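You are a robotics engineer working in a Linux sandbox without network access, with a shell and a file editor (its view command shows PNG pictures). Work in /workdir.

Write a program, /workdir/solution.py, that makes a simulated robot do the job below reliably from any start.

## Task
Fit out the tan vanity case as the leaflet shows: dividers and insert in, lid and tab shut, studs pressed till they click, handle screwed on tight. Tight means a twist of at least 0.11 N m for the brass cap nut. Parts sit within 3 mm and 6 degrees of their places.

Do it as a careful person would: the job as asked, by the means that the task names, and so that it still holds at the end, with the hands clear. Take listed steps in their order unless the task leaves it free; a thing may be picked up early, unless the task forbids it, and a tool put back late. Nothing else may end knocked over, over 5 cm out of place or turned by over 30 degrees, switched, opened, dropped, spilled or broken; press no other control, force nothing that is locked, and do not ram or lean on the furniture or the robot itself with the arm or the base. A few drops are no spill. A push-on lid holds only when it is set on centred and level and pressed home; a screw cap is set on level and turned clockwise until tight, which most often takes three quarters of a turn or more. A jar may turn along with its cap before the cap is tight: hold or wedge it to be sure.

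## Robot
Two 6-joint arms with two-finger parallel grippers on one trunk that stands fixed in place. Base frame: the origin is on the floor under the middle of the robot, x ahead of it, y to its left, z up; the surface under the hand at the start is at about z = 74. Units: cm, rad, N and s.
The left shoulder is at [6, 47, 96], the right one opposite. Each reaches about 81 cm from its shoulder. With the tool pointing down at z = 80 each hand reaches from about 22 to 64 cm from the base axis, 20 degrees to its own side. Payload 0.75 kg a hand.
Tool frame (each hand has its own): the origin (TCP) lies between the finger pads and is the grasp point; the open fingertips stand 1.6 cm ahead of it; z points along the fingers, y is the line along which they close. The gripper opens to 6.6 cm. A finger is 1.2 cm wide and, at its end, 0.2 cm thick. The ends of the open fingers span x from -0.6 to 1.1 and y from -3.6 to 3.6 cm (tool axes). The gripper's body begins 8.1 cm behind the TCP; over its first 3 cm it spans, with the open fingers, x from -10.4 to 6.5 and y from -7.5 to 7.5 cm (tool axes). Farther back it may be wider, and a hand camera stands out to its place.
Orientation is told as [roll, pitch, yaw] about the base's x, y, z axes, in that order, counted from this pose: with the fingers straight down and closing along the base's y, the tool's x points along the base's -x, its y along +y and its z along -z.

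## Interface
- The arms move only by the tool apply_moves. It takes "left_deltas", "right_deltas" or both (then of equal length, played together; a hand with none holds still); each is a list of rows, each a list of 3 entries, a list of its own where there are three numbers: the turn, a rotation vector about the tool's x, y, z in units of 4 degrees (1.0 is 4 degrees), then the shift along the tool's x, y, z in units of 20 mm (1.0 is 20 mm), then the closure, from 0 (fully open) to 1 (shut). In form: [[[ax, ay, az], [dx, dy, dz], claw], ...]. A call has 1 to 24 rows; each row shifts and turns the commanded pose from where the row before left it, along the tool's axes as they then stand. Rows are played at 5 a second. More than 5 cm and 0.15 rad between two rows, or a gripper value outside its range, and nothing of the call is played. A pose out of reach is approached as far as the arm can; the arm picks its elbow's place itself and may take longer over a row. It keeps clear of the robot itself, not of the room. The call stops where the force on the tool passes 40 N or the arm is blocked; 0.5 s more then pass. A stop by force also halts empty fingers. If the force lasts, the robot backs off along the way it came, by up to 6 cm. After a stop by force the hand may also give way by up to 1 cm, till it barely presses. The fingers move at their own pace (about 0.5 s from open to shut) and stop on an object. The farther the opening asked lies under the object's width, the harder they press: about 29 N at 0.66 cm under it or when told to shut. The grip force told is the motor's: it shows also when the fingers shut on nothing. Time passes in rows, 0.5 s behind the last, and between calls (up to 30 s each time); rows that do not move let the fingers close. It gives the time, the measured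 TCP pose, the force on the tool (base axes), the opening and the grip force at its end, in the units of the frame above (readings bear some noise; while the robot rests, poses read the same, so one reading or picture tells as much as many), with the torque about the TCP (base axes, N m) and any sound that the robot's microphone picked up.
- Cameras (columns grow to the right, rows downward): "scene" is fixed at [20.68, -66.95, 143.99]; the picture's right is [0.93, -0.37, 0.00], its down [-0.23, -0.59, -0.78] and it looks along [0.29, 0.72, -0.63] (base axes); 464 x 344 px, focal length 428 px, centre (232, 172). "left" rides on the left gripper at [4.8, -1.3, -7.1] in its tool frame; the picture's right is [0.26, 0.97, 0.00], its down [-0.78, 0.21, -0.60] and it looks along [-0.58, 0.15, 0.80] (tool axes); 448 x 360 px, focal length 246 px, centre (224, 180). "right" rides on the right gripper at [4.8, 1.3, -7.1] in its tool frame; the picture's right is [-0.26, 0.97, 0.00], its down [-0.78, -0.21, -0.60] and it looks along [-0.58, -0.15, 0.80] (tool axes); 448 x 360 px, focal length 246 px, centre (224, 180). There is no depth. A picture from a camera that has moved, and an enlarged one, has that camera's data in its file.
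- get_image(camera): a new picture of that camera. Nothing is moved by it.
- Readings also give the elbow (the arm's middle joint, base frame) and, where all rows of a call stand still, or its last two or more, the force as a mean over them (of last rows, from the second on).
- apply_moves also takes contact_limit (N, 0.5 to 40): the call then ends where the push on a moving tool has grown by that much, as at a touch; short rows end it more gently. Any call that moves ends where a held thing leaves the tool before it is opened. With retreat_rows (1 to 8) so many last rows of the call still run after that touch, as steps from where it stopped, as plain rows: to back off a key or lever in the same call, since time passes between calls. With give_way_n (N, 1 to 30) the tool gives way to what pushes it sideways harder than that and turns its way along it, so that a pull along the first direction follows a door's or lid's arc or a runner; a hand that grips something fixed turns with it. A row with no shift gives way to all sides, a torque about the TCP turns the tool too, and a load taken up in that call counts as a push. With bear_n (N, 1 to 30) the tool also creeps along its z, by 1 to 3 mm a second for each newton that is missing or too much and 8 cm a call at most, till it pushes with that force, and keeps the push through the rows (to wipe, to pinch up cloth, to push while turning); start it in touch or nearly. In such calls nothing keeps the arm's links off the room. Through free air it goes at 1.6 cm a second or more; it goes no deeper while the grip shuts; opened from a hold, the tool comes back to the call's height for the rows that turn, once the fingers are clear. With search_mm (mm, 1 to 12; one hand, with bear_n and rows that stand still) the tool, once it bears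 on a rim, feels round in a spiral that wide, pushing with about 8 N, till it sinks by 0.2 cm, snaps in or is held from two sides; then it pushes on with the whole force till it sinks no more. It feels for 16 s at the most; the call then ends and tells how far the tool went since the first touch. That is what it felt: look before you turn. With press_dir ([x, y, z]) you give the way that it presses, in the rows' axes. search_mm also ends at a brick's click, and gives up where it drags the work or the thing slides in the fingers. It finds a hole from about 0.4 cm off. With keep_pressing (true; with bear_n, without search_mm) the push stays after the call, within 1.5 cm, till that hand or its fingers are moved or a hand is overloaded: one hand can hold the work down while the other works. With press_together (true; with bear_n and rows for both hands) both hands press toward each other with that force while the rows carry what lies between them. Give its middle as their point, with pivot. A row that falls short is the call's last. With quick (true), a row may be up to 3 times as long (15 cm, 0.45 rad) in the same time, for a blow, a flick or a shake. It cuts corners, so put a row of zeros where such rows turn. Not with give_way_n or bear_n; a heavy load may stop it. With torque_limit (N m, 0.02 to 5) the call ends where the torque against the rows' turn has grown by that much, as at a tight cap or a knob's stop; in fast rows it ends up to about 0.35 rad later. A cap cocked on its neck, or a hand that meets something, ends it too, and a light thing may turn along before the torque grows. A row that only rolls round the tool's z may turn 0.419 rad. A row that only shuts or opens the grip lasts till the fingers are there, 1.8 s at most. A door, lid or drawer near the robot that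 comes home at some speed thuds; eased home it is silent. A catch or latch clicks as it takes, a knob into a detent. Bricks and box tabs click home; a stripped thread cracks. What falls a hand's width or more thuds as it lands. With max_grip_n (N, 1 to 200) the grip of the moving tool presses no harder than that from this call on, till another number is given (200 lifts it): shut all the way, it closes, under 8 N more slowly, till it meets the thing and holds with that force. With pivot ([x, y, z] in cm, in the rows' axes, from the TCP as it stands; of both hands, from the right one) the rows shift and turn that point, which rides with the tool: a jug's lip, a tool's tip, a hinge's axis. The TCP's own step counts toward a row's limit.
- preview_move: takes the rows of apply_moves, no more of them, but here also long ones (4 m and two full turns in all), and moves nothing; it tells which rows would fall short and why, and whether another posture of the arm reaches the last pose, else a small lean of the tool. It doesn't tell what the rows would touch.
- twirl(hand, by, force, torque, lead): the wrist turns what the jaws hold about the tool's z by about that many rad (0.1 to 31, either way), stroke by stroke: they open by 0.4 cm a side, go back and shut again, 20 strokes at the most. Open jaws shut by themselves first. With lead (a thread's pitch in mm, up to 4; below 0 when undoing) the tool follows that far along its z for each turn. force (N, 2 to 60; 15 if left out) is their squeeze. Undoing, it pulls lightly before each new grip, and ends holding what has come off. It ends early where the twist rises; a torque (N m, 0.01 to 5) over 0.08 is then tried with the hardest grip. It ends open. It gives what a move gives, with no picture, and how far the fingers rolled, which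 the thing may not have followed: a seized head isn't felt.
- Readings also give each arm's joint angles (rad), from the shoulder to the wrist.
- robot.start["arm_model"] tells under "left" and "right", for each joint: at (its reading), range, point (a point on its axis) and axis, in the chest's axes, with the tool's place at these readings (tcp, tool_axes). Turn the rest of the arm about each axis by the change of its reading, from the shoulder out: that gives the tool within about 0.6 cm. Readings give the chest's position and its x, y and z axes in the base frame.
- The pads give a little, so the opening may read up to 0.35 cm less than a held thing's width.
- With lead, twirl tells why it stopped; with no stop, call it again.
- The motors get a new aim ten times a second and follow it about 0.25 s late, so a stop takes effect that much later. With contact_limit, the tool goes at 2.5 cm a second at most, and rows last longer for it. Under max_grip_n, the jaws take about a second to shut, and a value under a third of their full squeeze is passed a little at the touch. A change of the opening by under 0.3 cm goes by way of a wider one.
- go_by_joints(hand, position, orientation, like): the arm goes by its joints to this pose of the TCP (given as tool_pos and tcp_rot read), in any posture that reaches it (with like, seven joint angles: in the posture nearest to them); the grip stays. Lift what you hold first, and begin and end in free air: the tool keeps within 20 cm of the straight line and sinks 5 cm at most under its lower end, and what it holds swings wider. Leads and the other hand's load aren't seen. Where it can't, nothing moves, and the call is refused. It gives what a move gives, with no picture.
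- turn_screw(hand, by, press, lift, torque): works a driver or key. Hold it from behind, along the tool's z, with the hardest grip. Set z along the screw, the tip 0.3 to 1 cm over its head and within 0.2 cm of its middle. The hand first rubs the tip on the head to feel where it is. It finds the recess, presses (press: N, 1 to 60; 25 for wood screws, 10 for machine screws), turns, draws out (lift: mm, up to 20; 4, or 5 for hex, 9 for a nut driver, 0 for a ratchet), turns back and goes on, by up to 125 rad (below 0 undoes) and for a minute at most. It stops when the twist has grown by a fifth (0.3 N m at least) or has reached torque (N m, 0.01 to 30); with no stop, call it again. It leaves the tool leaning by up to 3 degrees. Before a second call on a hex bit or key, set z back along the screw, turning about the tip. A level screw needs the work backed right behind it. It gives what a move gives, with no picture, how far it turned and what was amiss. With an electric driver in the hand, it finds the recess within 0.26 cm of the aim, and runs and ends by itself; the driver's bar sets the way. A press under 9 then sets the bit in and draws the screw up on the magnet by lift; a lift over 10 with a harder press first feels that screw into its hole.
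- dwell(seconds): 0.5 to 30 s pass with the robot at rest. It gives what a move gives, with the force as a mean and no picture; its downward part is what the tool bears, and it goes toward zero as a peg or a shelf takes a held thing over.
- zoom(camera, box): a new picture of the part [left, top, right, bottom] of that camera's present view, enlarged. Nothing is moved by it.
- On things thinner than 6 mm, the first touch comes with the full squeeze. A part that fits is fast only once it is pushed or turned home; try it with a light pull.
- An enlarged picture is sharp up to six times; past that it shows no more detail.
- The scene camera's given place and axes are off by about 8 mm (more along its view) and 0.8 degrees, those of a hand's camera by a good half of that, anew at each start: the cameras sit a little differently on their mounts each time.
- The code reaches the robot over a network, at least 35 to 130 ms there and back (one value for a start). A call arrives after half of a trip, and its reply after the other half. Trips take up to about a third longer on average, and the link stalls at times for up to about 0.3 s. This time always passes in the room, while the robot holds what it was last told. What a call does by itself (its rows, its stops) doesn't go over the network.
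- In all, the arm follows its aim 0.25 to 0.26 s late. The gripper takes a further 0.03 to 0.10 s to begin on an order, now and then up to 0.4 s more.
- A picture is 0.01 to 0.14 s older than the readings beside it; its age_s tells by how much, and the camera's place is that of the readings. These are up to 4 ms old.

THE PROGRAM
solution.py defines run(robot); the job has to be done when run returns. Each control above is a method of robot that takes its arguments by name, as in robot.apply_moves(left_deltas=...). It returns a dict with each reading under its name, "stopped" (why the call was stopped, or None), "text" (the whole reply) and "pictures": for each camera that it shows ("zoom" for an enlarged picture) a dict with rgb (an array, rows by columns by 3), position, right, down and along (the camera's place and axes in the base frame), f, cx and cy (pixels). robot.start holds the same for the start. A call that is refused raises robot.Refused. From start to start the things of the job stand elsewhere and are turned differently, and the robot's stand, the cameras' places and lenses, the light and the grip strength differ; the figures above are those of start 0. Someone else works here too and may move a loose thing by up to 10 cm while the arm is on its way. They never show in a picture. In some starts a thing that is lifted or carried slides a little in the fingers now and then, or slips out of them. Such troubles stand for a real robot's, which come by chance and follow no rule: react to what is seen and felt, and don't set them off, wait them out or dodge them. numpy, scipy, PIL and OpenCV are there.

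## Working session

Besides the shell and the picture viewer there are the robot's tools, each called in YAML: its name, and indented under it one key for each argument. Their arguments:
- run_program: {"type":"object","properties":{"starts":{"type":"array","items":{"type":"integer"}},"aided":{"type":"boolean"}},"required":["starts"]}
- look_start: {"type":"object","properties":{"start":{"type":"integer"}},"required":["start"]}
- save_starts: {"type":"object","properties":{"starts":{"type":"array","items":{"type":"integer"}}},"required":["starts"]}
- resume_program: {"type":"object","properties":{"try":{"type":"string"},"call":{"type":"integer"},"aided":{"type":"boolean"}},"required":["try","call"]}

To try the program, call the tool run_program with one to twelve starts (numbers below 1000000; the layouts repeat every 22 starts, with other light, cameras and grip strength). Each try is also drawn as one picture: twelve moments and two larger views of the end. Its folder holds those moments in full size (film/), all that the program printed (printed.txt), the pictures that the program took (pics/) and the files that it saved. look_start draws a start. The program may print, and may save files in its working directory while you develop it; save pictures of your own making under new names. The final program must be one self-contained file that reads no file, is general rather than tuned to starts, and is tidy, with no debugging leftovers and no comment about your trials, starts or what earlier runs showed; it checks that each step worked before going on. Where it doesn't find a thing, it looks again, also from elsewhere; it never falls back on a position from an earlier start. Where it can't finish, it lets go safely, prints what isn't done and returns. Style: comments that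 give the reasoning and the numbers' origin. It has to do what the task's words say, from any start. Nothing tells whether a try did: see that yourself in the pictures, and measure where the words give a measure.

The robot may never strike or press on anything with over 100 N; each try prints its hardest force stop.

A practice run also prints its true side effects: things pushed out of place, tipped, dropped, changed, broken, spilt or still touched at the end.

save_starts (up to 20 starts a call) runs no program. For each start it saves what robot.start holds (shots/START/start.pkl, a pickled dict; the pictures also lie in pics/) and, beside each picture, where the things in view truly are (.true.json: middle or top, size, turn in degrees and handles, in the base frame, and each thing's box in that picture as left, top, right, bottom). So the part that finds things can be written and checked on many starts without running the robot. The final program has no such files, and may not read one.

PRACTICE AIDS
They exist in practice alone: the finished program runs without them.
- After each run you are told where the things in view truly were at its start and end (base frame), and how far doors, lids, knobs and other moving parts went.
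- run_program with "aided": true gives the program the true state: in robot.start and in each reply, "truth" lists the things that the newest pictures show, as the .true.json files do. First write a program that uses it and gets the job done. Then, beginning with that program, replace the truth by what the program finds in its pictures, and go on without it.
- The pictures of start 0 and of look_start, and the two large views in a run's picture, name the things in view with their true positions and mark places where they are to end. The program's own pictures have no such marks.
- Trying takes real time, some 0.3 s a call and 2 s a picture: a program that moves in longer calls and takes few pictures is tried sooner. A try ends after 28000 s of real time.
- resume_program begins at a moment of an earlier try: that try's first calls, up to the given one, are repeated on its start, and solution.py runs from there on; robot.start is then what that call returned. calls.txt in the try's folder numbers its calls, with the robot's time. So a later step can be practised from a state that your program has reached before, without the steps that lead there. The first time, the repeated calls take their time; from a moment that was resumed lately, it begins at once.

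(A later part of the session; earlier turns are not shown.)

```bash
            target = turned_to(target, (arm.tip() @ arm.hold)[:3, 1])
        T = target @ inv(arm.hold)
        arm.glide(shift(z=0.6) @ T)
        arm.settle(shift(z=0.15) @ T, 0.12, 3)
        arm.nudge(shift(z=T[2, 3] - arm.tip()[2, 3] - 0.12) @ arm.tip())
        self.let_go(arm)

    def fetch(self, kind, seats, most_tilt=np.pi):
        """Get a part into the left hand, held so that it can be brought to one of the poses in the case."""
        for patience in (5, 9, 16, 30):                 # an awkward grip is put up with if relaying didn't help
            part = self.locate(kind)
            cost, G, opening, _ = self.plan(self.left, part, self.case.T @ seats, most_tilt=most_tilt)
            note("fetch", cost, G is not None and tilt_of(G @ pose(DOWN)) / DEG)
            if cost < patience + 12 * (kind not in BRASSES) + 30 * (kind in STOOD):      # dividers can't stand alone
                return self.lift(self.left, part, G, opening)
            self.relay(part)
        raise Setback("the %s can't be taken as it must be held" % NAMES[kind])
E
cat > src/75_case.py <<'E'


# ---------------------------------------------------------------- the case itself

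# The open case is pinched by a wall, above the ribs of the grooves, or else by the edge of its lid.
CASE_GRIPS = [(0.5, pinches([(x, -5.22, 6.3) for x in (0, -2, 2, -5, 5)], (0, 180), SLANTS, 1.0)),
              (0.5, pinches([(x, y, 6.3) for x in (-8.7, 8.7) for y in (0.5, -1, -3)], (90, 270), SLANTS, 1.0)),
              (1.4, hinged(HINGE, LID_OPEN) @ pose(rx(np.pi / 2), [0, -4.7, 8.5])
               @ pinches([(-3.2, 0, 0), (3.2, 0, 0)], (0, 180), SLANTS[:5], 1.0))]
BALANCE = np.array([0, 2.5, 7])       # the open case's centre of mass, reckoned from its shape
TAB_GRIP = np.array([0, -5.74, 6.7])  # the middle of the tab's straight sides


def lid_arcs():
    """Ways, in the case's frame, for fingertips that hold the tab by its sides and lead the lid shut.
    The tab turns between them, so the hand's own lean at the start and at the end is free."""
    share = np.linspace(0, 1, 13)
    places = [moved(hinged(HINGE, LID_OPEN * (1 - s)) @ hinged(TAB_HINGE, TAB_OPEN + min(s * LID_OPEN, 15 * DEG)),
                    [TAB_GRIP])[0] for s in share]          # the tab's hinge stops at 100 degrees
    return np.array([pose(rx((first + (last - first) * share) * DEG) @ rz(heading * DEG) @ DOWN, places)
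                     for heading in (90, 270) for first, last in ((-10, 35), (10, 45), (-25, 15), (-30, -10))])


def tab_sweeps():
    """Ways for shut fingertips that fold the tab down and push it onto its stud. They lean away from the
    case by more than they taper, so that only their ends touch."""
    places = [(0, y, z) for y, z in ((-8.4, 11.5), (-8.3, 9), (-8.0, 7.6), (-7.5, 6.3), (-7.0, 5.6), (-5.9, 5.6))]
    return np.array([pose(rx(lean * DEG) @ ry(side * DEG) @ rz(heading * DEG) @ DOWN, places)
                     for heading, lean in ((0, 29), (90, 29), (180, 29), (270, 29)) for side in (0, -20, 20)])


LID_ARCS, TAB_SWEEPS = lid_arcs(), tab_sweeps()
# All that the left hand must do at the case. Each task is a choice of ways, each way a run of poses.
PLUMB = pose(rz(np.array([0, 90, 180, 270]) * DEG) @ DOWN)[:, None]
TASKS = ([LID_ARCS[:, ::4], TAB_SWEEPS[:, ::5]]
         + [pose(rx(5 * DEG), [(0, 0, 5), (0, 0, 14)]) @ PLUMB[::2], pose(p=[(0, 0, 4), (0, 0, 14)]) @ PLUMB[3:]]
         + [pose(p=[(*at, 13)]) @ PLUMB[::2] for at in HOLES + POSTS + POSTS])


class CaseHandler(Handler):
    """Moves the case within reach and shuts it."""

    def awkwardness(self, T):
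        """How hard the job would be with the case at each of the poses T."""
        cost = np.zeros(len(T))
        for task in TASKS[::-1]:
            able = cost < 30
            if able.any():
                cost[able] += strain(self.left.solve(T[able, None, None] @ task)).max(2).min(1) / 2
        # The hand's body needs room round the case, and more in front of the tab.
        halo = moved(T, [*ring(1, 20, sides=12) * [15, 12, 1], (0, -14, 10), (0, -18, 16)])
        return cost + ((3 - self.bench.distance(halo, [])) ** 2).sum(1) / 4

    def case_move(self):
        """The best place for the case, the parts that are in the way, the grip and its width."""
        arm, case, bench = self.left, self.case, self.bench
        x, y, heading = np.mgrid[26:58:1.5, 2:44:1.5, 0:360:12].reshape(3, -1)
        T = pose(rz(heading * DEG), np.c_[x, y, np.full(len(x), case.T[2, 3])])
        T = T[abs(norm(T[:, :2, 3] - arm.shoulder[:2]) - 42) < 11]
        T = T[bench.bareness(moved(T, BODY.skin)).min(1) > 1]
        skin, movable = moved(T, np.vstack([OPEN.skin, CASE_FLOOR])), self.loose(HANDLE, INSERT, *BRASSES)
        cost, crowding = self.awkwardness(T) + 0.03 * norm((T - case.T)[:, :3, 3]), {}
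        for thing in bench.others(case):
            room = thing.distance(skin, 4.0).min(1)
            crowding[thing] = room < (1.8 if thing.shape in BRASSES else 1.2)
            price = {HANDLE: 2.5, INSERT: 6}.get(thing.shape, 2.5) if thing in movable else np.inf
            cost += np.where(crowding[thing], price, 0.15 * (4 - room) ** 2)
        widths = np.concatenate([np.full(len(G), width) for width, G in CASE_GRIPS])
        G = np.vstack([G for _, G in CASE_GRIPS])
        # The case would swing about the line between the fingers, the more the farther its mass is beside it.
        swing = np.cross(BALANCE - G[:, :3, 3], G[:, :3, 1])[:, 2]
        own = (swing / 2.5) ** 2 + 2 * (widths > 1) + (tilt_of(G @ pose(DOWN)) / 0.6) ** 2
        own += self.visit(arm, case.T @ G, 3.2, bench.things, CARRY)
        G, widths, own = G[np.isfinite(own)], widths[np.isfinite(own)], own[np.isfinite(own)]
        places = np.argsort(cost)[:400]
        if not len(G) or not len(places):
            return None
        total = cost[places, None] + own / 2 + strain(arm.solve(T[places, None] @ G))
        staying, best = self.awkwardness(case.T[None])[0], None
        for k, g in zip(*np.unravel_index(np.argsort(total, axis=None)[:600], total.shape)):
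            if total[k, g] + 1 > staying:
                break
            ghost, blockers = Thing(OPEN, T[places[k]]), [part for part in movable if crowding[part][places[k]]]
            way = self.case_way(ghost.T, G[g], blockers)
            if way is not None:
                # What goes into the open case must not end up where its lid bars the hand.
                here, case.T = case.T, ghost.T
                barred = sum(min(self.grips(arm, part)[0], default=12) for part in self.loose(LONG, SHORT, INSERT)
                             if part not in blockers)
                case.T = here
                if total[k, g] + barred / 2 + 1 < staying:
                    staying, best = total[k, g] + barred / 2, (ghost, blockers, G[g], widths[g])
        note("case move", self.awkwardness(case.T[None]), staying, best and best[0], best and best[2][:3, 3], *(best[1] if best else []))
        return best

    def case_way(self, goal, G, gone=()):
        """A joint path that carries the case level, just over the small parts, or None."""
        arm, things = self.left, self.bench.others(self.case, *gone)
        ends = shift(z=CARRY) @ np.array([self.case.T, goal])
        q = arm.solve(ends @ G)
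        if np.isnan(q).any():
            return None
        # It turns the way round that the last joint allows.
        spin = yaw_of(inv(ends[0]) @ ends[1])
        spin += 2 * np.pi * np.round((np.diff(q[:, 5] - q[:, 0])[0] - spin) / (2 * np.pi))
        share, step = np.linspace(0, 1, 25), (ends[1] - ends[0])[:3, 3]
        for bow, rise, late in itertools.product((0, 4, -4), (0, 3), (1, 2.5, 0.5)):
            bend = np.outer(np.sqrt(np.sin(np.pi * share)), bow * unit(np.cross(UP, step)) + rise * UP)
            T = pose(rz(spin * share ** late) @ ends[0, :3, :3], ends[0, :3, 3] + np.outer(share, step) + bend)
            path = arm.solve(T @ G)
            if (not np.isnan(path).any() and abs(np.diff(path, axis=0)).max() < 1
                    and self.bench.distance(moved(T, np.vstack([OPEN.skin, CASE_FLOOR])), things)[2:].min() > 0.6):
                return path
        return None

    def bring_case(self):
        """Stand the case where the left hand can do all that follows with its fingers pointing down."""
        arm, move = self.left, self.case_move()
        if move is None:
            return
        ghost, blockers, G, width = move
        for part in filter(None, map(self.confirm, blockers)):
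            self.relay(part, [ghost])
        self.find_case()
        path = self.case_way(ghost.T, G)
        if path is None:
            raise Setback("the case's way is not clear")
        self.pick(arm, self.case, G, width + 2.2, width)
        arm.play(arm.aims_along(np.vstack([arm.line(arm.tip(path[0]))]), 0.5, fine=True))
        arm.glide(arm.tip(path[0]))                     # makes up for the sag under the load
        arm.play(arm.aims_along(path, 0.9, fine=True))
        T = ghost.T @ inv(arm.hold)
        for _ in range(3):            # as the table takes the load over, the arm springs up again
            arm.glide(shift(z=-0.1) @ T, 0.4)
            note("down", arm.tip()[:3, 3] - T[:3, 3], arm.reply["left_force"])
            if arm.tip()[2, 3] < T[2, 3] + 0.2:
                break
        self.let_go(arm)
        self.put_case(self.case.T)
        self.find_case()
        if self.awkwardness(self.case.T[None])[0] > self.awkwardness(ghost.T[None])[0] + 4:
            raise Setback("the case did not get to its place")

    def easiest(self, ways, opening, things):
        """Of ways in the case's frame, the one that the left hand follows most easily, in the base frame."""
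        T = self.case.T @ ways
        cost = self.bench.effort(self.left, T, opening, things).max(1) + 0.1 * np.arange(len(T)) / len(T)
        cost += strain(self.left.solve(T[:, 0] @ shift(z=-HOVER)))
        cost[abs(np.diff(self.left.solve(T), axis=1)).max((1, 2), initial=0) > 1] = np.inf
        if np.isinf(cost.min()):
            raise Setback("the left hand can't get at the case")
        note("way", cost.argmin(), cost.min())
        return T[cost.argmin()]

    def read_case(self):
        """Look at the case and see whether lid and tab stand open or shut."""
        self.case.shape, before = BODY, self.case.shape
        self.bench.things.append(Thing(OPEN, self.case.T))            # the hand keeps clear of a lid that may be up
        try:
            views = self.bench.inspect(self.use(self.left), Thing(TAB, self.case.T), 3, 26)
        finally:
            self.bench.things.pop()
            self.case.shape = before
        trials = [Thing(shape, self.case.T) for shape in (OPEN, AJAR, SHUT)]
        scores = [fit(trial, views, self.bench.others(self.case), [0.6, 0.6, *STILL[2:5], 0.08], 1.2) for trial in trials]
        best = trials[int(np.argmax(scores))]
        note("read case", np.array(scores), best)
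        if max(scores) < SEEN:
            self.find_case()
            raise Setback("the case has moved")
        self.case.shape = best.shape
        self.put_case(best.T)

    def shut_lid(self, again):
        arm = self.use(self.left)
        if again:
            self.read_case()
        if self.case.shape is not OPEN:
            return
        self.find_case()
        arc = self.easiest(LID_ARCS, 4.6, self.bench.others(self.case, *self.fitted))
        arm.opening = 4.8
        self.bench.go(arm, arc[0] @ shift(z=-HOVER))
        arm.glide(arc[0], 0.8)
        arm.settle(arc[0], 0.12, 4)
        try:
            # A light grip lets the tab turn between the fingers.
            if not 2.4 < arm.grip(0, max_grip_n=5) < 3.2:
                raise Setback("the fingers missed the tab")
            self.case.shape = AJAR
            arm.play(arm.aims_along(arm.solve(arc), 0.6, fine=True))
            note("lid", arm.gap, arm.tip()[:3, 3] - arc[-1, :3, 3])
            arm.glide(shift(z=-1.0) @ arc[-1], 0.3)
        finally:
            arm.grip(4.6, max_grip_n=200)
        arm.glide(arm.tip() @ shift(z=-HOVER), 0.8)
        self.read_case()
        if self.case.shape is OPEN:
            raise Setback("the lid is still open")

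    def shut_tab(self, again):
        arm = self.use(self.left)
        if again:
            self.find_case()
        sweep = self.easiest(TAB_SWEEPS, 0, self.bench.others(self.case, *self.fitted) + [Thing(TABLESS, self.case.T)])
        arm.opening, arm.heard = 0, ""
        self.bench.go(arm, sweep[0])
        arm.play(arm.aims_along(arm.solve(sweep[:-1]), 0.5, fine=True))
        arm.settle(sweep[-2], 0.15, 3)
        for T in between(sweep[-2], sweep[-1], 0.25)[1:]:
            if "click" not in arm.heard:
                arm.nudge(T)
                note("tab", moved(inv(self.case.T), [arm.tip()[:3, 3]]))
        clicked = "click" in arm.heard
        arm.glide(sweep[-3] @ shift(z=-HOVER), 0.8)
        self.case.shape = SHUT
        self.read_case()
        if not (clicked or again and self.case.shape is SHUT):
            raise Setback("the tab did not click")
        self.case.shape = SHUT
E
cat > src/80_job.py <<'E'


# ---------------------------------------------------------------- the job

FLOOR, RIBS = 0.5, 5.0                # heights in the case: of its floor, and of the tops of the grooves' ribs
SEATS = {LONG: FLOOR, SHORT: FLOOR, INSERT: FLOOR + 4.4, STUD: LID_TOP - 0.6, COLLAR: LID_TOP,
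         HANDLE: LID_TOP + 0.7, NUT: LID_TOP + 1.1}
# A pin or post finds its hole from 1.5 mm off. After a miss the next try is made about that far aside.
PROBES = [(0, 0), (0, 0)] + [(0.14 * np.cos(a), 0.14 * np.sin(a)) for a in np.array([0, 180, 90, 270]) * DEG]
TIGHT = 0.15                          # N m: the 0.11 asked for, and the scatter of the reading


class Job(CaseHandler):
    """The leaflet's steps."""

    def hover(self, seats, height, aside=0.0):
        """Bring the held part over the easiest of its seats in the case. With the hand standing aside,
        the camera sees past the part. Measures part and case, and returns that seat and the view."""
        arm, part = self.left, self.left.load
        for _ in range(2):
            T = shift(z=height) @ self.case.T @ seats @ inv(arm.hold)
            cost = sum(self.bench.effort(arm, stop, arm.gap + 1, self.bench.others(part)) for stop in (T, T @ shift(-aside)))
            cost += 0.2 * np.nan_to_num(abs(arm.solve(T) - arm.q).max(1))
            if np.isinf(cost.min()):
                raise Setback("the %s can't be brought to its place as it is held" % NAMES[part.shape])
            self.bench.go(arm, T[cost.argmin()] @ shift(-aside))
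            view = snap(arm)
            close = snap(arm, moved(arm.tip(), [(1, 0, 0.5)])[0], 7) if part.shape in BRASSES else view
            self.check_hold(arm, close)
            if self.case_shows([view], [0.15, 0.15, 0.04, 0.002, 0.002, 0.008], 0.4):
                seat = seats[cost.argmin()]
                return turned_to(seat, (inv(self.case.T) @ part.T)[:3, 1]) if part.shape in BRASSES else seat, close
            self.find_case()
        raise Setback("the case doesn't show where it should")

    def held_height(self):
        """How high in the case the held part's underside is."""
        return (inv(self.case.T) @ self.left.tip() @ self.left.hold)[2, 3]

    def work_down(self, stops, wiggle):
        """Lead the held part through poses in the case, circling by wiggle so that it slips off an edge."""
        arm = self.left
        stops = [arm.tip() @ arm.hold] + [self.case.T @ stop for stop in stops]
        T = np.vstack([between(a, b, 0.25)[1:] for a, b in zip(stops, stops[1:])])
        angle = 1.3 * np.arange(len(T) - 1)
        T[:-1, :2, 3] += wiggle * np.c_[np.cos(angle), np.sin(angle)]
        path = arm.solve(T @ inv(arm.hold))
        if np.isnan(path).any():
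            raise Setback("out of the left arm's reach")
        arm.play(arm.aims_along(path, 0.3, fine=True))
        note("worked", gap_between(stops[-1], arm.tip() @ arm.hold) * [10, 10, 10, 57, 57, 57], arm.reply["left_force"])

    def offset(self, part, seat):
        """Look how a part sits: how far its middle is from where it belongs, and how far it is turned."""
        views = self.bench.inspect(self.use(self.left), part, 2, 24 if part.shape.radius > 2 else 14)
        if not self.case_shows(views):
            relative = inv(self.case.T) @ part.T
            self.find_case()
            part.T = self.case.T @ relative
            views = self.bench.inspect(self.left, part, 2, 20)
        trials = [Thing(part.shape, T) for T in between(self.case.T @ seat, part.T, 0.8)]
        for trial in trials:
            trial.quality = fit(trial, views, self.bench.others(part), [0.15, 0.15, 0.4, 0.04, 0.04, 0.02], 0.5)
        best = max(trials, key=lambda trial: trial.quality + 0.05 * (trial is trials[0]))
        part.T, part.quality = best.T, best.quality
        error = inv(self.case.T @ seat) @ part.T
        way = moved(error, [part.shape.middle])[0] - part.shape.middle
        note("sits", np.array([t.quality for t in trials]), way * 10, tilt_of(error) / DEG, part)
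        if part.quality < 0.28:
            self.bench.things.remove(part)
            self.missed[part.shape] = self.case.middle
            raise Setback("the %s is not in its place" % NAMES[part.shape])
        return way, tilt_of(error)

    def push_home(self, place, force):
        """Press with shut fingertips on a place in the case."""
        arm = self.left
        ways = pose(rx(np.array([0, 8, 15]) * DEG), place)[:, None, None] @ PLUMB
        T = self.easiest(shift(z=0.5) @ ways.reshape(-1, 1, 4, 4), 0, self.bench.others(*self.loose(*NAMES)) + [self.case])[0]
        arm.opening = 0
        self.bench.go(arm, T @ shift(z=-HOVER - max(RIM - place[2], 0)))
        arm.glide(T, 0.8)
        arm.settle(T, 0.06)
        arm.nudge(shift(z=-0.7) @ T, 2)
        arm.press(force)
        note("pushed", moved(inv(self.case.T), [arm.tip()[:3, 3]]) - place)
        arm.press(0)
        arm.glide(T @ shift(z=-HOVER - max(RIM - place[2], 0)), 1.0)

    def accept(self, part, seat, force=0):
        """Make sure that a part sits in its place; one that stands proud is pressed home."""
        for attempt in range(4):
            way, lean = self.offset(part, seat)
            if norm(way) < 0.22 and lean < 5 * DEG:                   # the task allows 3 mm and 6 degrees
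                self.fitted[part] = seat
                return self.put_case(self.case.T)
            if not force or attempt == 3 or norm(way[:2]) > 0.35 or lean > 12 * DEG:
                raise Setback("the %s doesn't sit in its place" % NAMES[part.shape])
            top = [1.0 * (part.shape is LONG), 0, part.shape.corners[:, 2].max()]
            self.push_home(moved(inv(self.case.T) @ part.T, [top])[0], force)

    def fit_inside(self, kind, again):
        """Lower a divider or the insert into the case. It has only a millimetre or two to spare, so it goes in
        askew: one end dips in well clear of the wall and is laid against it, and then the other end can't catch."""
        arm, rest = self.left, SEATS[kind]
        # Holding the long divider, the hand's rail would meet the open lid, so it leans away from it.
        lean = pose(rx(4 * DEG * (kind is LONG)))
        seats = shift(z=RIM) @ lean @ likenesses(kind)
        if not arm.load:
            self.fetch(kind, seats)
        seat, _ = self.hover(seats, 1.8)
        half = kind.corners.max(0)[:2]
        side = np.array([1.0, 1.0 * (kind is INSERT), 0])             # the end or corner that leads, in the part
        side *= np.sign((seat[:3, :3] @ side)[1] - 1e-6) * -1         # toward the front: the hand tips from the lid
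        askew = seat @ pose(turn(0.5 * np.cross(UP, side / np.r_[half, 1])))
        dip = 0.5 * abs(side).sum()
        start = self.case.T @ shift(z=dip + 0.4) @ askew @ shift(*-0.25 * side) @ inv(arm.hold)
        arm.glide(start)
        arm.settle(start, 0.08)
        self.work_down([shift(z=dip - 0.6) @ askew @ shift(*-0.25 * side), shift(z=dip - 0.6) @ askew @ shift(*0.2 * side),
                        shift(z=-0.7) @ seat @ shift(*0.1 * side), shift(z=-1.3) @ seat], 0)
        self.check_hold(arm, snap(arm))
        home = shift(z=rest) @ inv(shift(z=RIM) @ lean) @ seat
        stops = [shift(z=RIBS + 0.3 - RIM) @ seat, shift(z=RIBS - 1.2 - RIM) @ seat] if kind in STOOD else []
        for stop in stops + ([shift(z=2.2) @ home, home] if kind is SHORT else [home] if kind is INSERT else []):
            for wiggle in (0.0, 0.25):
                self.work_down([stop], wiggle)
                if self.held_height() < stop[2, 3] + 0.45:
                    break
            else:
                break
            if stop[2, 3] > RIBS:
                arm.settle(self.case.T @ stop @ inv(arm.hold), 0.08, 3)
        self.check_hold(arm, snap(arm))
        if self.held_height() > max(RIBS - 0.4, rest + 1.5) or tilt_of(arm.load.T) > 9 * DEG:
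            arm.glide(shift(z=RIM + 2.5 - self.held_height()) @ arm.tip())
            raise Setback("the %s caught on the way in" % NAMES[kind])
        part = arm.load
        self.let_go(arm)
        self.accept(part, home, 7)

    def mark(self, shape, at, view):
        """Where a hole or post of the lid is in the case's frame, by a close view of it."""
        mark = Thing(shape, self.case.T @ shift(*at))
        quality = fit(mark, [view], self.bench.others(self.case) + [Thing(BARE_LID, self.case.T)],
                      [0.06, 0.06, 0.01, 0.001, 0.001, 0.001], 0.2)
        found = (inv(self.case.T) @ mark.T)[:2, 3]
        note("mark", quality, (found - at) * 10)
        return found if quality > SEEN else np.array(at)

    def mate(self, at, entry, sure):
        """Start the held part on a post or in a hole, whose mouth it meets at the height entry. It has
        found it if it sinks by sure. Sliding about would drag the case along, so the hand pecks."""
        arm, kind = self.left, self.left.load.shape
        for probe in PROBES:
            aside = 0 if kind is HANDLE else kind.corners[:, 0].max() + 0.6
            seat, view = self.hover(shift(*at, entry) @ likenesses(kind), 1.5, aside)
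            if kind is not HANDLE:
                seat[:2, 3] = self.mark(HOLE if kind is STUD else POST, at, view)
            T = shift(*probe) @ self.case.T @ seat @ inv(arm.hold)
            arm.play(arm.aims_along(arm.solve(pose(p=np.outer([1.2, 0.5], UP)) @ T), 0.5, fine=True))
            arm.settle(shift(z=0.22) @ T, 0.04)
            arm.nudge(shift(z=-sure - 0.3) @ T, 3)
            note("peck", self.held_height() - entry, gap_between(T, arm.tip()) * [10, 10, 10, 57, 57, 57], arm.reply["left_force"])
            if self.held_height() < entry - sure:
                return seat
            arm.glide(shift(z=1.5) @ T)
        raise Setback("the %s did not find its place" % NAMES[kind])

    def fit_stud(self, at, again):
        arm = self.left
        if not arm.load:
            self.fetch(STUD, shift(*at, LID_TOP) @ likenesses(STUD), 50 * DEG)
        arm.heard = ""
        seat = self.mate(at, LID_TOP, 0.15)
        for force in (5, 9, 13, 18):
            if "snap" not in arm.heard:
                arm.press(force)
                note("press", force, self.held_height() - SEATS[STUD], arm.reply["left_force"])
        part, seat[:3, 3] = arm.load, (*at, SEATS[STUD])
        arm.press(0)
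        self.let_go(arm)
        if "snap" not in arm.heard:
            self.push_home(moved(inv(self.case.T) @ part.T, [1.68 * UP])[0], 20)
        self.accept(part, seat, 20)

    def fit_on_posts(self, kind, at, again):
        """Slip a collar over a post, or the handle over both."""
        arm = self.left
        if not arm.load:
            self.fetch(kind, shift(*at, SEATS[kind] + 0.5) @ likenesses(kind))
        seat = self.mate(at, POST_TOP, 0.25)
        seat[2, 3] = SEATS[kind] + 0.1
        for wiggle in (0, 0.2):
            if self.held_height() > SEATS[kind] + 0.4:
                self.work_down([seat], wiggle)
        part, seat[:3, 3] = arm.load, (*at, SEATS[kind])
        self.let_go(arm)
        self.accept(part, seat)

    def regrip_nut(self, at, height, q6):
        """Open, turn the last joint back to q6 and take the nut again, on that joint's axis."""
        arm = self.left
        arm.press(0, 1)
        arm.grip(2.6)
        arm.spin(q6 - arm.q[5], 0.41)
        T = pose(rz(yaw_of(arm.tip() @ pose(DOWN))) @ DOWN, moved(self.case.T, [(*at, height)])[0]) @ shift(0.3)
        arm.settle(T, 0.07, 4)
        if not 1.35 < arm.grip(0) < 1.95:
            raise Setback("the fingers missed the cap nut")

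    def fit_nut(self, at, again):
        arm = self.left
        if not arm.load:
            self.fetch(NUT, shift(*at, POST_TOP) @ likenesses(NUT), 1 * DEG)
        seat = self.mate(at, POST_TOP, 0.15)
        part, axis = arm.load, seat[:2, 3].copy()
        part.T, arm.load, seat[:3, 3] = arm.tip() @ arm.hold, None, (*at, SEATS[NUT])
        # The thread takes five and a half turns. Lowering the last joint's angle turns the nut clockwise.
        turned_by, height = 0, POST_TOP - 0.1
        for _ in range(10):
            before = arm.q[5]
            free = arm.spin(min(-2.75 - before, -0.1), 0.4 if turned_by < 27 else 0.24, torque_limit=0.08)
            turned_by += before - arm.q[5]
            note("stroke", turned_by, arm.gap, arm.reply["left_torque"], moved(inv(self.case.T), [arm.tip()[:3, 3]]))
            if not free and turned_by > 25 or turned_by > 42:
                break
            self.regrip_nut(axis, height, 2.75)
        # The case would turn along, so the hand bears down on it. The fingers slip before the thread strips.
        twists = []
        for _ in range(2):
            self.regrip_nut(axis, height, max(arm.q[5], -1.5))
            arm.press(9)
            for _ in range(7):
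                arm.spin(-0.07, 0.08)
                twists.append(abs(arm.reply["left_torque"][2]))
        note("twists", np.array(twists))
        arm.press(0)
        self.let_go(arm)
        self.accept(part, seat)

    def recover(self):
        """After a setback, free any hand that holds nothing, or nothing that it can go on with."""
        for arm in self.arms:
            part = arm.load
            if part and part is not self.case and arm.gap < GRIPS[part.shape][0] - (0.28 if part.shape in STOOD else 0.5):
                self.bench.things.remove(part)
                self.missed[part.shape], arm.load = arm.tip()[:3, 3], None
            elif part is self.case or not part and self.bench.distance(arm.tip()[None, :3, 3], self.bench.things) < 1.5:
                self.let_go(arm)

    def steps(self):
        yield "the survey", lambda again: self.survey()
        yield "standing the case within reach", lambda again: self.bring_case()
        for kind in (LONG, SHORT, INSERT):
            yield "the " + NAMES[kind], partial(self.fit_inside, kind)
        yield "the lid", self.shut_lid
        yield "the tab", self.shut_tab
        for number, at in enumerate(HOLES, 1):
            yield "stud %d" % number, partial(self.fit_stud, at)
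        for number, at in enumerate(POSTS, 1):
            yield "collar %d" % number, partial(self.fit_on_posts, COLLAR, at)
        yield "the handle", partial(self.fit_on_posts, HANDLE, (0, 0))
        for number, at in enumerate(POSTS, 1):
            yield "cap nut %d" % number, partial(self.fit_nut, at)

    def attempt(self, name, step, tries=4):
        for number in range(tries):
            try:
                if number:
                    self.recover()
                step(again=number > 0)
                return True
            except Setback as setback:
                print("%s: %s" % (name, setback))
        return False
E
python - <<'E'
s=open('/workdir/src/45_kit.py').read()
a=s.index('LID = Shape('); b=s.index('TAB = Shape(')
s=s[:a]+'''BARE_LID = Shape([block((-8.97, 8.97), (-5.52, 5.52), (RIM, LID_TOP), TAN, 0.1),
                  block((-6.8, 6.8), (-3.55, 3.55), (RIM - 0.03, RIM), CREAM)], [(SEAM, frame(8.5, 5.0, LID_TOP))])
POST = Shape([turned([(0.3, LID_TOP), (0.3, POST_TOP - 0.15), (0.2, POST_TOP)], BRASS, sides=16)])
HOLE = Shape([turned([(0.26, LID_TOP), (0.26, LID_TOP + 0.01)], DARK)])
LID = reduce(lambda lid, extra: lid.plus(*extra), [(POST, shift(*at)) for at in POSTS]
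             + [(HOLE, shift(*at)) for at in HOLES], BARE_LID)
'''+s[b:]
s=s.replace('''case_shape(0, 0)
''','''case_shape(0, 0)
TABLESS = BODY.plus(LID)
CASE_FLOOR = np.mgrid[-9:9.1:1.5, -5.5:5.6:1.375, 0:1].reshape(3, -1).T
NAMES[OPEN] = "case"
''')
open('/workdir/src/45_kit.py','w').write(s)
s=open('/workdir/src/00_head.py').read()
s=s.replace("import itertools\n","import itertools\nfrom functools import partial, reduce\n")
open('/workdir/src/00_head.py','w').write(s)
s=open('/workdir/src/80_job.py').read()
s=s.replace("seats = shift(z=RIM) @ lean @ likenesses(kind)","seats = shift(z=RIM) @ lean @ pose(rz(np.pi / 2 * (kind is SHORT))) @ likenesses(kind)")
open('/workdir/src/80_job.py','w').write(s)
E
tools/mk; cd build; time python -c "import lib"; export OMP_NUM_THREADS=1 OPENBLAS_NUM_THREADS=1; K=0 python - <../tools/stock.py >/tmp/o0 2>&1 & K=1 python - <../tools/stock.py > /tmp/o1 2>&1; wait; cat /tmp/o0 /tmp/o1 | sed -E 's/ 0\././g; s/([SNC]):\1[0-4]\.[5-9][0-9] \|/\1/g' | cut -c1-250
cat > /tmp/a.py <<'E'
from dev import *
import harness
L=harness.Log.__new__(harness.Log); L.truth=None; L.log=[0]; L.n0=L.t=0; lib.note=L.note
for r in RUNS:
    W=undump('/workdir/tmp/w_%s.pkl'%r); W.__class__=Job; t0=time.time(); print(r,L.fmt(W.case),end=' '); W.case_move(); print('   %.0f s'%(time.time()-t0))
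E
python - </tmp/a.py
```

```text
025_start0 -:N112.52 | -:N114.57 | N C N87:N86.71 | C -:C110.31 | S S S -:C87.37 28 s
025_start2 -:N118.48 | -:N121.46 | C C N N S S S S90:S94.48 31 s
025_start7 -:N119.52 | -:N116.51 | N N C C38:C40.62 | -:C92.53 | S S S S:S1.74 25 s
025_start9 -:N112.42 | -:N95.44 | C N N C S S S S:S1.74 28 s
004_start3 N N C -:N121.48 | -:N87.43 | C S S S S:S0.77 27 s
025_start1 C -:N121.52 | -:N87.45 | N C N87:N89.62 | S S S:S1.71 28 s
025_start6 N -:N94.46 | -:N118.51 | N S C S C S S:S1.80 28 s
025_start8 -:N115.55 | N -:N86.50 | N C C S S S S:S1.80 25 s
025_start10 N N -:N109.55 | -:N109.48 | C C S S S S -:C98.30 28 s
004_start5 C C N N -:N90.41 | -:N119.45 | S S S S -:C114.36 28 s
025_start0 Ca[52.34 9.42 77.89] y72.1 t0 
real	0m0.661s
user	0m0.779s
sys	0m0.048s
Traceback (most recent call last):
  File "<stdin>", line 5, in <module>
  File "/workdir/build/lib.py", line 1637, in case_move
    own += self.visit(arm, case.T @ G, 3.2, bench.things, CARRY)
                                                          ^^^^^
NameError: name 'CARRY' is not defined
```

```bash
cd /workdir; wc -l src/* build/*.py tools/*; cat tools/mk; cat src/00_head.py src/10_arm.py
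```

```text
    89 src/00_head.py
   246 src/10_arm.py
    58 src/20_view.py
   108 src/30_calib.py
   150 src/40_shapes.py
    71 src/45_kit.py
   132 src/50_fit.py
   126 src/55_find.py
   183 src/60_bench.py
   208 src/65_sight.py
   193 src/70_hands.py
   220 src/75_case.py
   276 src/80_job.py
    91 build/dev.py
    52 build/harness.py
  2060 build/lib.py
    25 tools/fake.py
    16 tools/lay.py
     2 tools/mk
    15 tools/mont.py
     2 tools/out
    25 tools/plan.py
    32 tools/ser.py
    10 tools/stock.py
  4390 total
#!/bin/bash
cd /workdir; cat src/*.py > build/lib.py
"""Fit out the vanity case: dividers, insert, lid, tab, studs, collars, handle and cap nuts.

Units are cm, rad and N. A pose is a 4 x 4 matrix in the base frame.
"""
import itertools
from functools import partial, reduce

import cv2
import numpy as np
from scipy import linalg, ndimage
from scipy.spatial import ConvexHull
from scipy.spatial.transform import Rotation

TABLE = 74.0                          # height of the work surface, as the task gives it
DOWN = np.diag([-1.0, 1.0, -1.0])     # tool axes with the fingers straight down
UP = np.array([0.0, 0.0, 1.0])
DEG = np.pi / 180


class Setback(Exception):
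    """A step did not work out; it may be tried again after a fresh look."""


# ---------------------------------------------------------------- geometry

def turn(vector):
    """Rotation matrices for any stack of rotation vectors."""
    vector = np.array(vector, float)
    return Rotation.from_rotvec(vector.reshape(-1, 3)).as_matrix().reshape(vector.shape + (3,))


def turn_vector(R):
    return Rotation.from_matrix(R.reshape(-1, 3, 3)).as_rotvec().reshape(R.shape[:-1])


def rx(angle):
    return turn(np.multiply.outer(angle, [1, 0, 0]))


def ry(angle):
    return turn(np.multiply.outer(angle, [0, 1, 0]))


def rz(angle):
    return turn(np.multiply.outer(angle, [0, 0, 1]))


def pose(R=np.eye(3), p=(0, 0, 0)):
    T = np.zeros(np.broadcast_shapes(R.shape[:-2], np.shape(p)[:-1]) + (4, 4))
    T[..., :3, :3], T[..., :3, 3], T[..., 3, 3] = R, p, 1
    return T


def shift(x=0.0, y=0.0, z=0.0):
    return pose(p=(x, y, z))


def moved(T, points):
    """Points (n x 3) carried by a pose or by each of a stack of poses."""
    return np.asarray(points, float) @ np.swapaxes(T[..., :3, :3], -1, -2) + T[..., None, :3, 3]


def twist(x):
    """The pose for six small numbers: a shift and a rotation vector."""
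    return pose(turn(x[..., 3:]), x[..., :3])


def gap_between(A, B):
    """The shift and the turn, in base axes, that lead from pose A to pose B."""
    return np.concatenate([(B - A)[..., :3, 3], turn_vector(B[..., :3, :3] @ A[:3, :3].T)], -1)


def tilt_of(T):
    return np.arccos(np.clip(T[..., 2, 2], -1, 1))


def yaw_of(T):
    return np.arctan2(T[1, 0], T[0, 0])


def norm(v):
    return np.linalg.norm(v, axis=-1)


def unit(v):
    return v / np.maximum(norm(v), 1e-9)[..., None]


inv = np.linalg.inv


# ---------------------------------------------------------------- arms

JOINTS = [0, 1, 3, 4, 5, 6]           # the third of the seven listed joints is fixed
WIDEST = 6.6
TIP = shift(0.34, 0, 1.6)             # middle of the fingertips' ends in the tool frame
# Half the play that friction leaves between a joint and its aim, found by driving each joint slowly
# to and fro. The shoulder's is per cm of reach, since its friction grows with the load.
PLAY = np.array([2.0, 0.33, 4.5, 1.0, 1.5, 1.5]) * 1e-3
STIFFNESS = np.array([80, 80, 80, 10, 10, 10])     # N m a rad, from the force read as an aim passes a contact
DROOP = 0.19e-3                       # the middle of the shoulder's play lies this far down, per cm of reach


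class Arm:
    """One arm. q are joint angles as the motors read them; poses are where the fingertips truly are."""

    def __init__(self, robot, name):
        self.robot, self.name = robot, name
        model = robot.start["arm_model"][name]
        points = np.array(model["point"])
        self.shoulder = points[1] + robot.start["chest position"]
        self.sense = np.sign(model["axis"][0][2])       # the arms mirror each other
        self.limits = np.array(model["range"])[JOINTS]
        upper = points[3] - points[1]
        self.upper, self.fore = norm(upper), norm(points[5] - points[3])
        self.hand = norm(model["tcp"] - points[5])
        heading = rz(self.sense * model["at"][0])[:, 0]
        self.crook = np.arctan2(upper @ heading, upper[2]) - model["at"][1]
        self.offset, self.sag, self.base = np.zeros(6), np.zeros(3), np.eye(4)
        self.read(robot.start)
        self.told_mount = inv(self.chain(self.q)[2]) @ told_camera(robot.start["pictures"][name])
        self.mount, self.fingers, self.white = self.told_mount, TIP, None
        self.resync()
        self.trim, self.opening, self.heard = np.zeros(6), WIDEST, ""
        self.load, self.hold = None, None               # the thing in the fingers, and its pose in their frame

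    def chain(self, q):
        """Elbow, wrist and TCP pose of the ideal arm."""
        R = rz(self.sense * q[..., 0])
        elbow = self.shoulder + self.upper * (R @ ry(q[..., 1] + self.crook))[..., 2]
        R = R @ ry(q[..., 1] + q[..., 2])
        wrist = elbow + self.fore * R[..., 2]
        R = R @ rz(self.sense * q[..., 3]) @ ry(q[..., 4]) @ rz(self.sense * q[..., 5])
        return elbow, wrist, pose(R, wrist + self.hand * R[..., 2])

    def unchain(self, T):
        """Joint angles of the ideal arm for TCP poses, elbow up; nan where they are out of reach."""
        d = T[..., :3, 3] - self.hand * T[..., :3, 2] - self.shoulder
        heading, span = np.arctan2(d[..., 1], d[..., 0]), norm(d)
        with np.errstate(invalid="ignore"):
            rise = np.arccos((span ** 2 + self.upper ** 2 - self.fore ** 2) / (2 * span * self.upper))
            fall = np.arccos((span ** 2 + self.fore ** 2 - self.upper ** 2) / (2 * span * self.fore))
        line = np.arccos(d[..., 2] / span)
        lean, slope = line - rise - self.crook, line + np.nan_to_num(fall)
        W = np.swapaxes(rz(heading) @ ry(slope), -1, -2) @ T[..., :3, :3]
        side = np.where(W[..., 0, 2] < 0, -1, 1)        # keeps the forearm's roll within a quarter turn
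        roll = np.arctan2(side * W[..., 1, 2], side * W[..., 0, 2])
        spin = np.arctan2(side * W[..., 2, 1], -side * W[..., 2, 0])
        bend = side * np.arccos(np.clip(W[..., 2, 2], -1, 1))
        s = self.sense
        return np.stack([s * heading, lean, slope - lean, s * roll, bend, s * spin], -1)

    def flex(self, q):
        """True minus read joint angles: fixed offsets, and a sag that grows with each pitch joint's lever."""
        out = np.sin(np.stack([q[..., 1] + self.crook, q[..., 1] + q[..., 2],
                               q[..., 1] + q[..., 2] + q[..., 4]], -1))
        error = self.offset + np.zeros_like(q)
        error[..., [1, 2, 4]] += self.sag * (out @ [[1, 0, 0], [0.7, 1, 0], [0.2, 0.3, 1]] - [1.3, 1, 0])
        return error

    def tcp(self, q):
        return self.base @ self.chain(q + self.flex(q))[2]

    def tip(self, q=None):
        return self.tcp(self.q if q is None else q) @ self.fingers

    def solve(self, T):
        """Read joint angles that put the fingertips at the poses T; nan where the arm can't."""
        q = self.unchain(inv(self.base) @ T @ inv(self.fingers))
        q = q - self.flex(q - self.offset)
        low, high = self.limits[:, 0] + 0.06, self.limits[:, 1] - 0.06
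        low[2] = 0.5                                    # a nearly straight elbow can't be steered
        return np.where(((q > low) & (q < high)).all(-1)[..., None], q, np.nan)

    def blend(self, q, T, joint_error, angle_error):
        """The joint angles that best agree with q and with a told TCP pose, whose position is good to 0.1 mm."""
        D = inv(T) @ self.chain(q + np.vstack([np.zeros(6), 1e-4 * np.eye(6)]))[2]
        miss = np.c_[D[:, :3, 3] / 0.01, turn_vector(D[:, :3, :3]) / angle_error]
        A = np.vstack([(miss[1:] - miss[0]).T / 1e-4, np.eye(6) / joint_error])
        return q - np.linalg.lstsq(A, np.r_[miss[0], np.zeros(6)], rcond=None)[0]

    def read(self, reply):
        """Take in a reply. Its joints scatter by about 0.6 mrad and the tool's angles by 1.2."""
        self.reply = reply
        n = self.name
        told = pose(Rotation.from_euler("xyz", reply[n + "_tcp_rot"]).as_matrix() @ DOWN, reply[n + "_tool_pos"])
        self.q = self.blend(np.array(reply[n + "_joint angles"])[JOINTS], told, 0.6e-3, 1.2e-3)
        self.gap = reply[n + "_opening"]

    def reach(self, q):
        return norm((self.chain(q)[1] - self.shoulder)[..., :2])

    def aim_for(self, q, slack):
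        """The aim that holds the joints at q, each at the place slack (-1 to 1) within its play."""
        lead = slack * PLAY
        lead[1] = (lead[1] - DROOP) * self.reach(q)
        return q + lead

    def resync(self):
        """After a stop, the robot's commanded pose is the measured one."""
        self.aim, self.command, self.slack = self.q.copy(), self.chain(self.q)[2], np.zeros(6)

    def strides(self, path):
        """Lengths of a joint path's steps at the tool, with 1 rad counted as 30 cm."""
        T = self.chain(path)[2]
        D = inv(T[:-1]) @ T[1:]
        return np.maximum(norm(D[:, :3, 3]), 30 * norm(turn_vector(D[:, :3, :3])))

    def rows(self, aims):
        """The rows that take the commanded pose on through these joint aims."""
        rows = []
        for T in self.chain(aims)[2]:
            D = inv(self.command) @ T
            spin, way = np.round(turn_vector(D[:3, :3]) / (4 * DEG), 2), np.round(D[:3, 3] / 2, 2)
            self.command = self.command @ pose(turn(spin * 4 * DEG), way * 2)
            rows.append([spin.tolist(), way.tolist(), 1 - self.opening / WIDEST])
        self.aim = aims[-1].copy()
        return rows

    def call(self, rows, **options):
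        self.read(self.robot.apply_moves(**{self.name + "_deltas": rows}, **options))
        self.heard += str(self.reply.get("heard") or "")
        if self.reply["stopped"]:
            self.resync()
        return not self.reply["stopped"]

    def send(self, aims, **options):
        """Play joint aims, one a row. Tells whether all were played."""
        aims = np.vstack([self.aim, aims])
        splits = (self.strides(aims) / 4.4).astype(int) + 1         # a row may go 5 cm and 0.15 rad
        aims = np.vstack([np.linspace(a, b, n + 1)[1:] for a, b, n in zip(aims, aims[1:], splits)])
        return all(self.call(self.rows(part), **options) for part in np.array_split(aims, -(-len(aims) // 24)))

    def play(self, aims, **options):
        if not self.send(aims, **options):
            raise Setback("the %s arm was stopped: %s" % (self.name, self.reply["stopped"]))

    def aims_along(self, path, pace, fine=False):
        """Aims that follow a path of joint angles at up to pace cm a row. Each joint's aim leads it by
        its play, so that the arm keeps to the path in spite of friction. A fine move also carries on
        the error that the aim has at present, and goes in even steps; others ease in and out."""
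        path = densify(np.vstack([self.q, path]))
        done = np.r_[0, np.cumsum(self.strides(path) / pace + 1e-6)]
        steps = np.ones(max(round(done[-1]), 1)) if fine else np.r_[0.5, np.ones(int(done[-1])), 0.6, 0.25]
        marks = np.cumsum(steps) / steps.sum() * done[-1]
        trim = self.aim - self.aim_for(self.q, self.slack) if fine else self.trim
        aims, last = [], self.q
        for q in np.stack([np.interp(marks, done, joint) for joint in path.T], -1):
            moving = abs(q - last) > 1.5e-3
            self.slack, last = np.where(moving, np.sign(q - last), self.slack), np.where(moving, q, last)
            aims.append(self.aim_for(q, self.slack) + trim)
        return np.array(aims)

    def follow(self, path, pace=3.5):
        """A move through free air. What it misses by trims the aims of the moves that follow."""
        self.play(self.aims_along(path, pace))
        self.trim = self.trim + 0.3 * np.clip(path[-1] - self.q, -0.01, 0.01)

    def line(self, T, start=None):
        """Joint path for a straight move of the fingertips."""
        path = self.solve(between(self.tip() if start is None else start, T))
        if np.isnan(path[-1]).any():
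            raise Setback("out of the %s arm's reach" % self.name)
        return path[~np.isnan(path[:, 0])]

    def glide(self, T, pace=0.5):
        """A short, fine, straight move."""
        self.play(self.aims_along(self.line(T), pace, fine=True))

    def jacobian(self):
        """Shift and turn of the fingertips, in base axes, for a radian of each joint."""
        return gap_between(self.tip(), self.tip(self.q + 1e-4 * np.eye(6))).T / 1e-4

    def nudge(self, T, rows=1):
        """A step of up to a centimetre toward T. The shoulder moves in jerks, so it is left stuck in the
        middle of its play and the elbow sets the height. The wrist has the least play and makes up for
        what the heavy joints leave; that tilts the tool by half a degree for 2 mm."""
        weights = 1 / np.array([0.02, 0.02, 0.05, 0.02, 0.02, 0.005])
        J, miss = self.jacobian() * weights[:, None], gap_between(self.tip(), T) * weights
        need = np.linalg.lstsq(J * [1, 0, 1, 1, 1, 1], miss, rcond=None)[0]
        need = np.linalg.lstsq(J * (abs(need) > [4e-3, 1, 2.5e-3, 0, 0, 0]), miss, rcond=None)[0].clip(-0.08, 0.08)
        slack = np.where(abs(need) > 1.5e-3, np.sign(need), self.slack * [0.6, 0, 0.6, 1, 1, 1])
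        # Joints overshoot a little as they break loose, so the last few mrad are held back.
        aim = self.aim + need - 0.4 * need.clip(-4e-3, 4e-3) + 0.7 * (slack - self.slack) * PLAY
        aims = np.linspace(self.aim, aim, rows + 1)[np.r_[1:rows + 1, rows]]
        # The robot passes over changes under about 2 mm. So the shoulder's aim zigzags within its play,
        # which moves nothing.
        aims[:, 1] = self.aim_for(self.q, slack)[1] - 0.008 * (np.arange(rows, -1, -1) % 2)
        self.slack = slack
        self.play(aims)

    def settle(self, T, within=0.05, tries=8):
        for attempt in range(tries):
            if norm(gap_between(self.tip(), T) * [1, 1, 0.5, 0, 0, 4]) < within * (1 + attempt / 8):
                break
            self.nudge(T)
        note("settle", attempt, gap_between(T, self.tip()) * [10, 10, 10, 57, 57, 57])

    def press(self, force, rows=4):
        """Bear straight down on what the fingertips, or what they hold, already touch."""
        yielding = -force * self.jacobian()[2] / 100 / STIFFNESS
        self.slack = np.sign(yielding) * (abs(yielding) > 2e-3)
        self.play(np.linspace(self.aim, self.aim_for(self.q, self.slack) + yielding, rows + 1)[1:])

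    def spin(self, angle, step, **options):
        """Turn the last joint alone, by step rad a row. Tells whether it went all the way."""
        count = min(int(abs(angle) / step) + 1, 24)
        units = round(angle / count / (4 * DEG), 2)
        rows = [[[0, 0, float(self.sense * units)], [0, 0, 0], 1 - self.opening / WIDEST]] * count
        self.aim[5] += count * units * 4 * DEG
        self.command = self.command @ pose(rz(self.sense * count * units * 4 * DEG))
        return self.call(rows, **options)

    def grip(self, opening, **options):
        self.opening = opening
        self.play(self.aim, **options)
        return self.gap


def densify(path, step=0.02):
    """The same joint path with no gap over step rad."""
    parts = [np.linspace(a, b, int(abs(b - a).max() / step) + 2)[1:] for a, b in zip(path, path[1:])]
    return np.vstack([path[:1]] + parts)


def between(A, B, step=0.7):
    """Poses along the straight way from A to B."""
    spin, way = turn_vector(B[:3, :3] @ A[:3, :3].T), (B - A)[:3, 3]
    share = np.linspace(0, 1, int(max(norm(way), 12 * norm(spin)) / step) + 2)[:, None]
    return pose(turn(share * spin) @ A[:3, :3], A[:3, 3] + share * way)


def told_camera(picture):
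    u, _, v = np.linalg.svd(np.c_[picture["right"], picture["down"], picture["along"]])
    return pose(u @ v, picture["position"])
```

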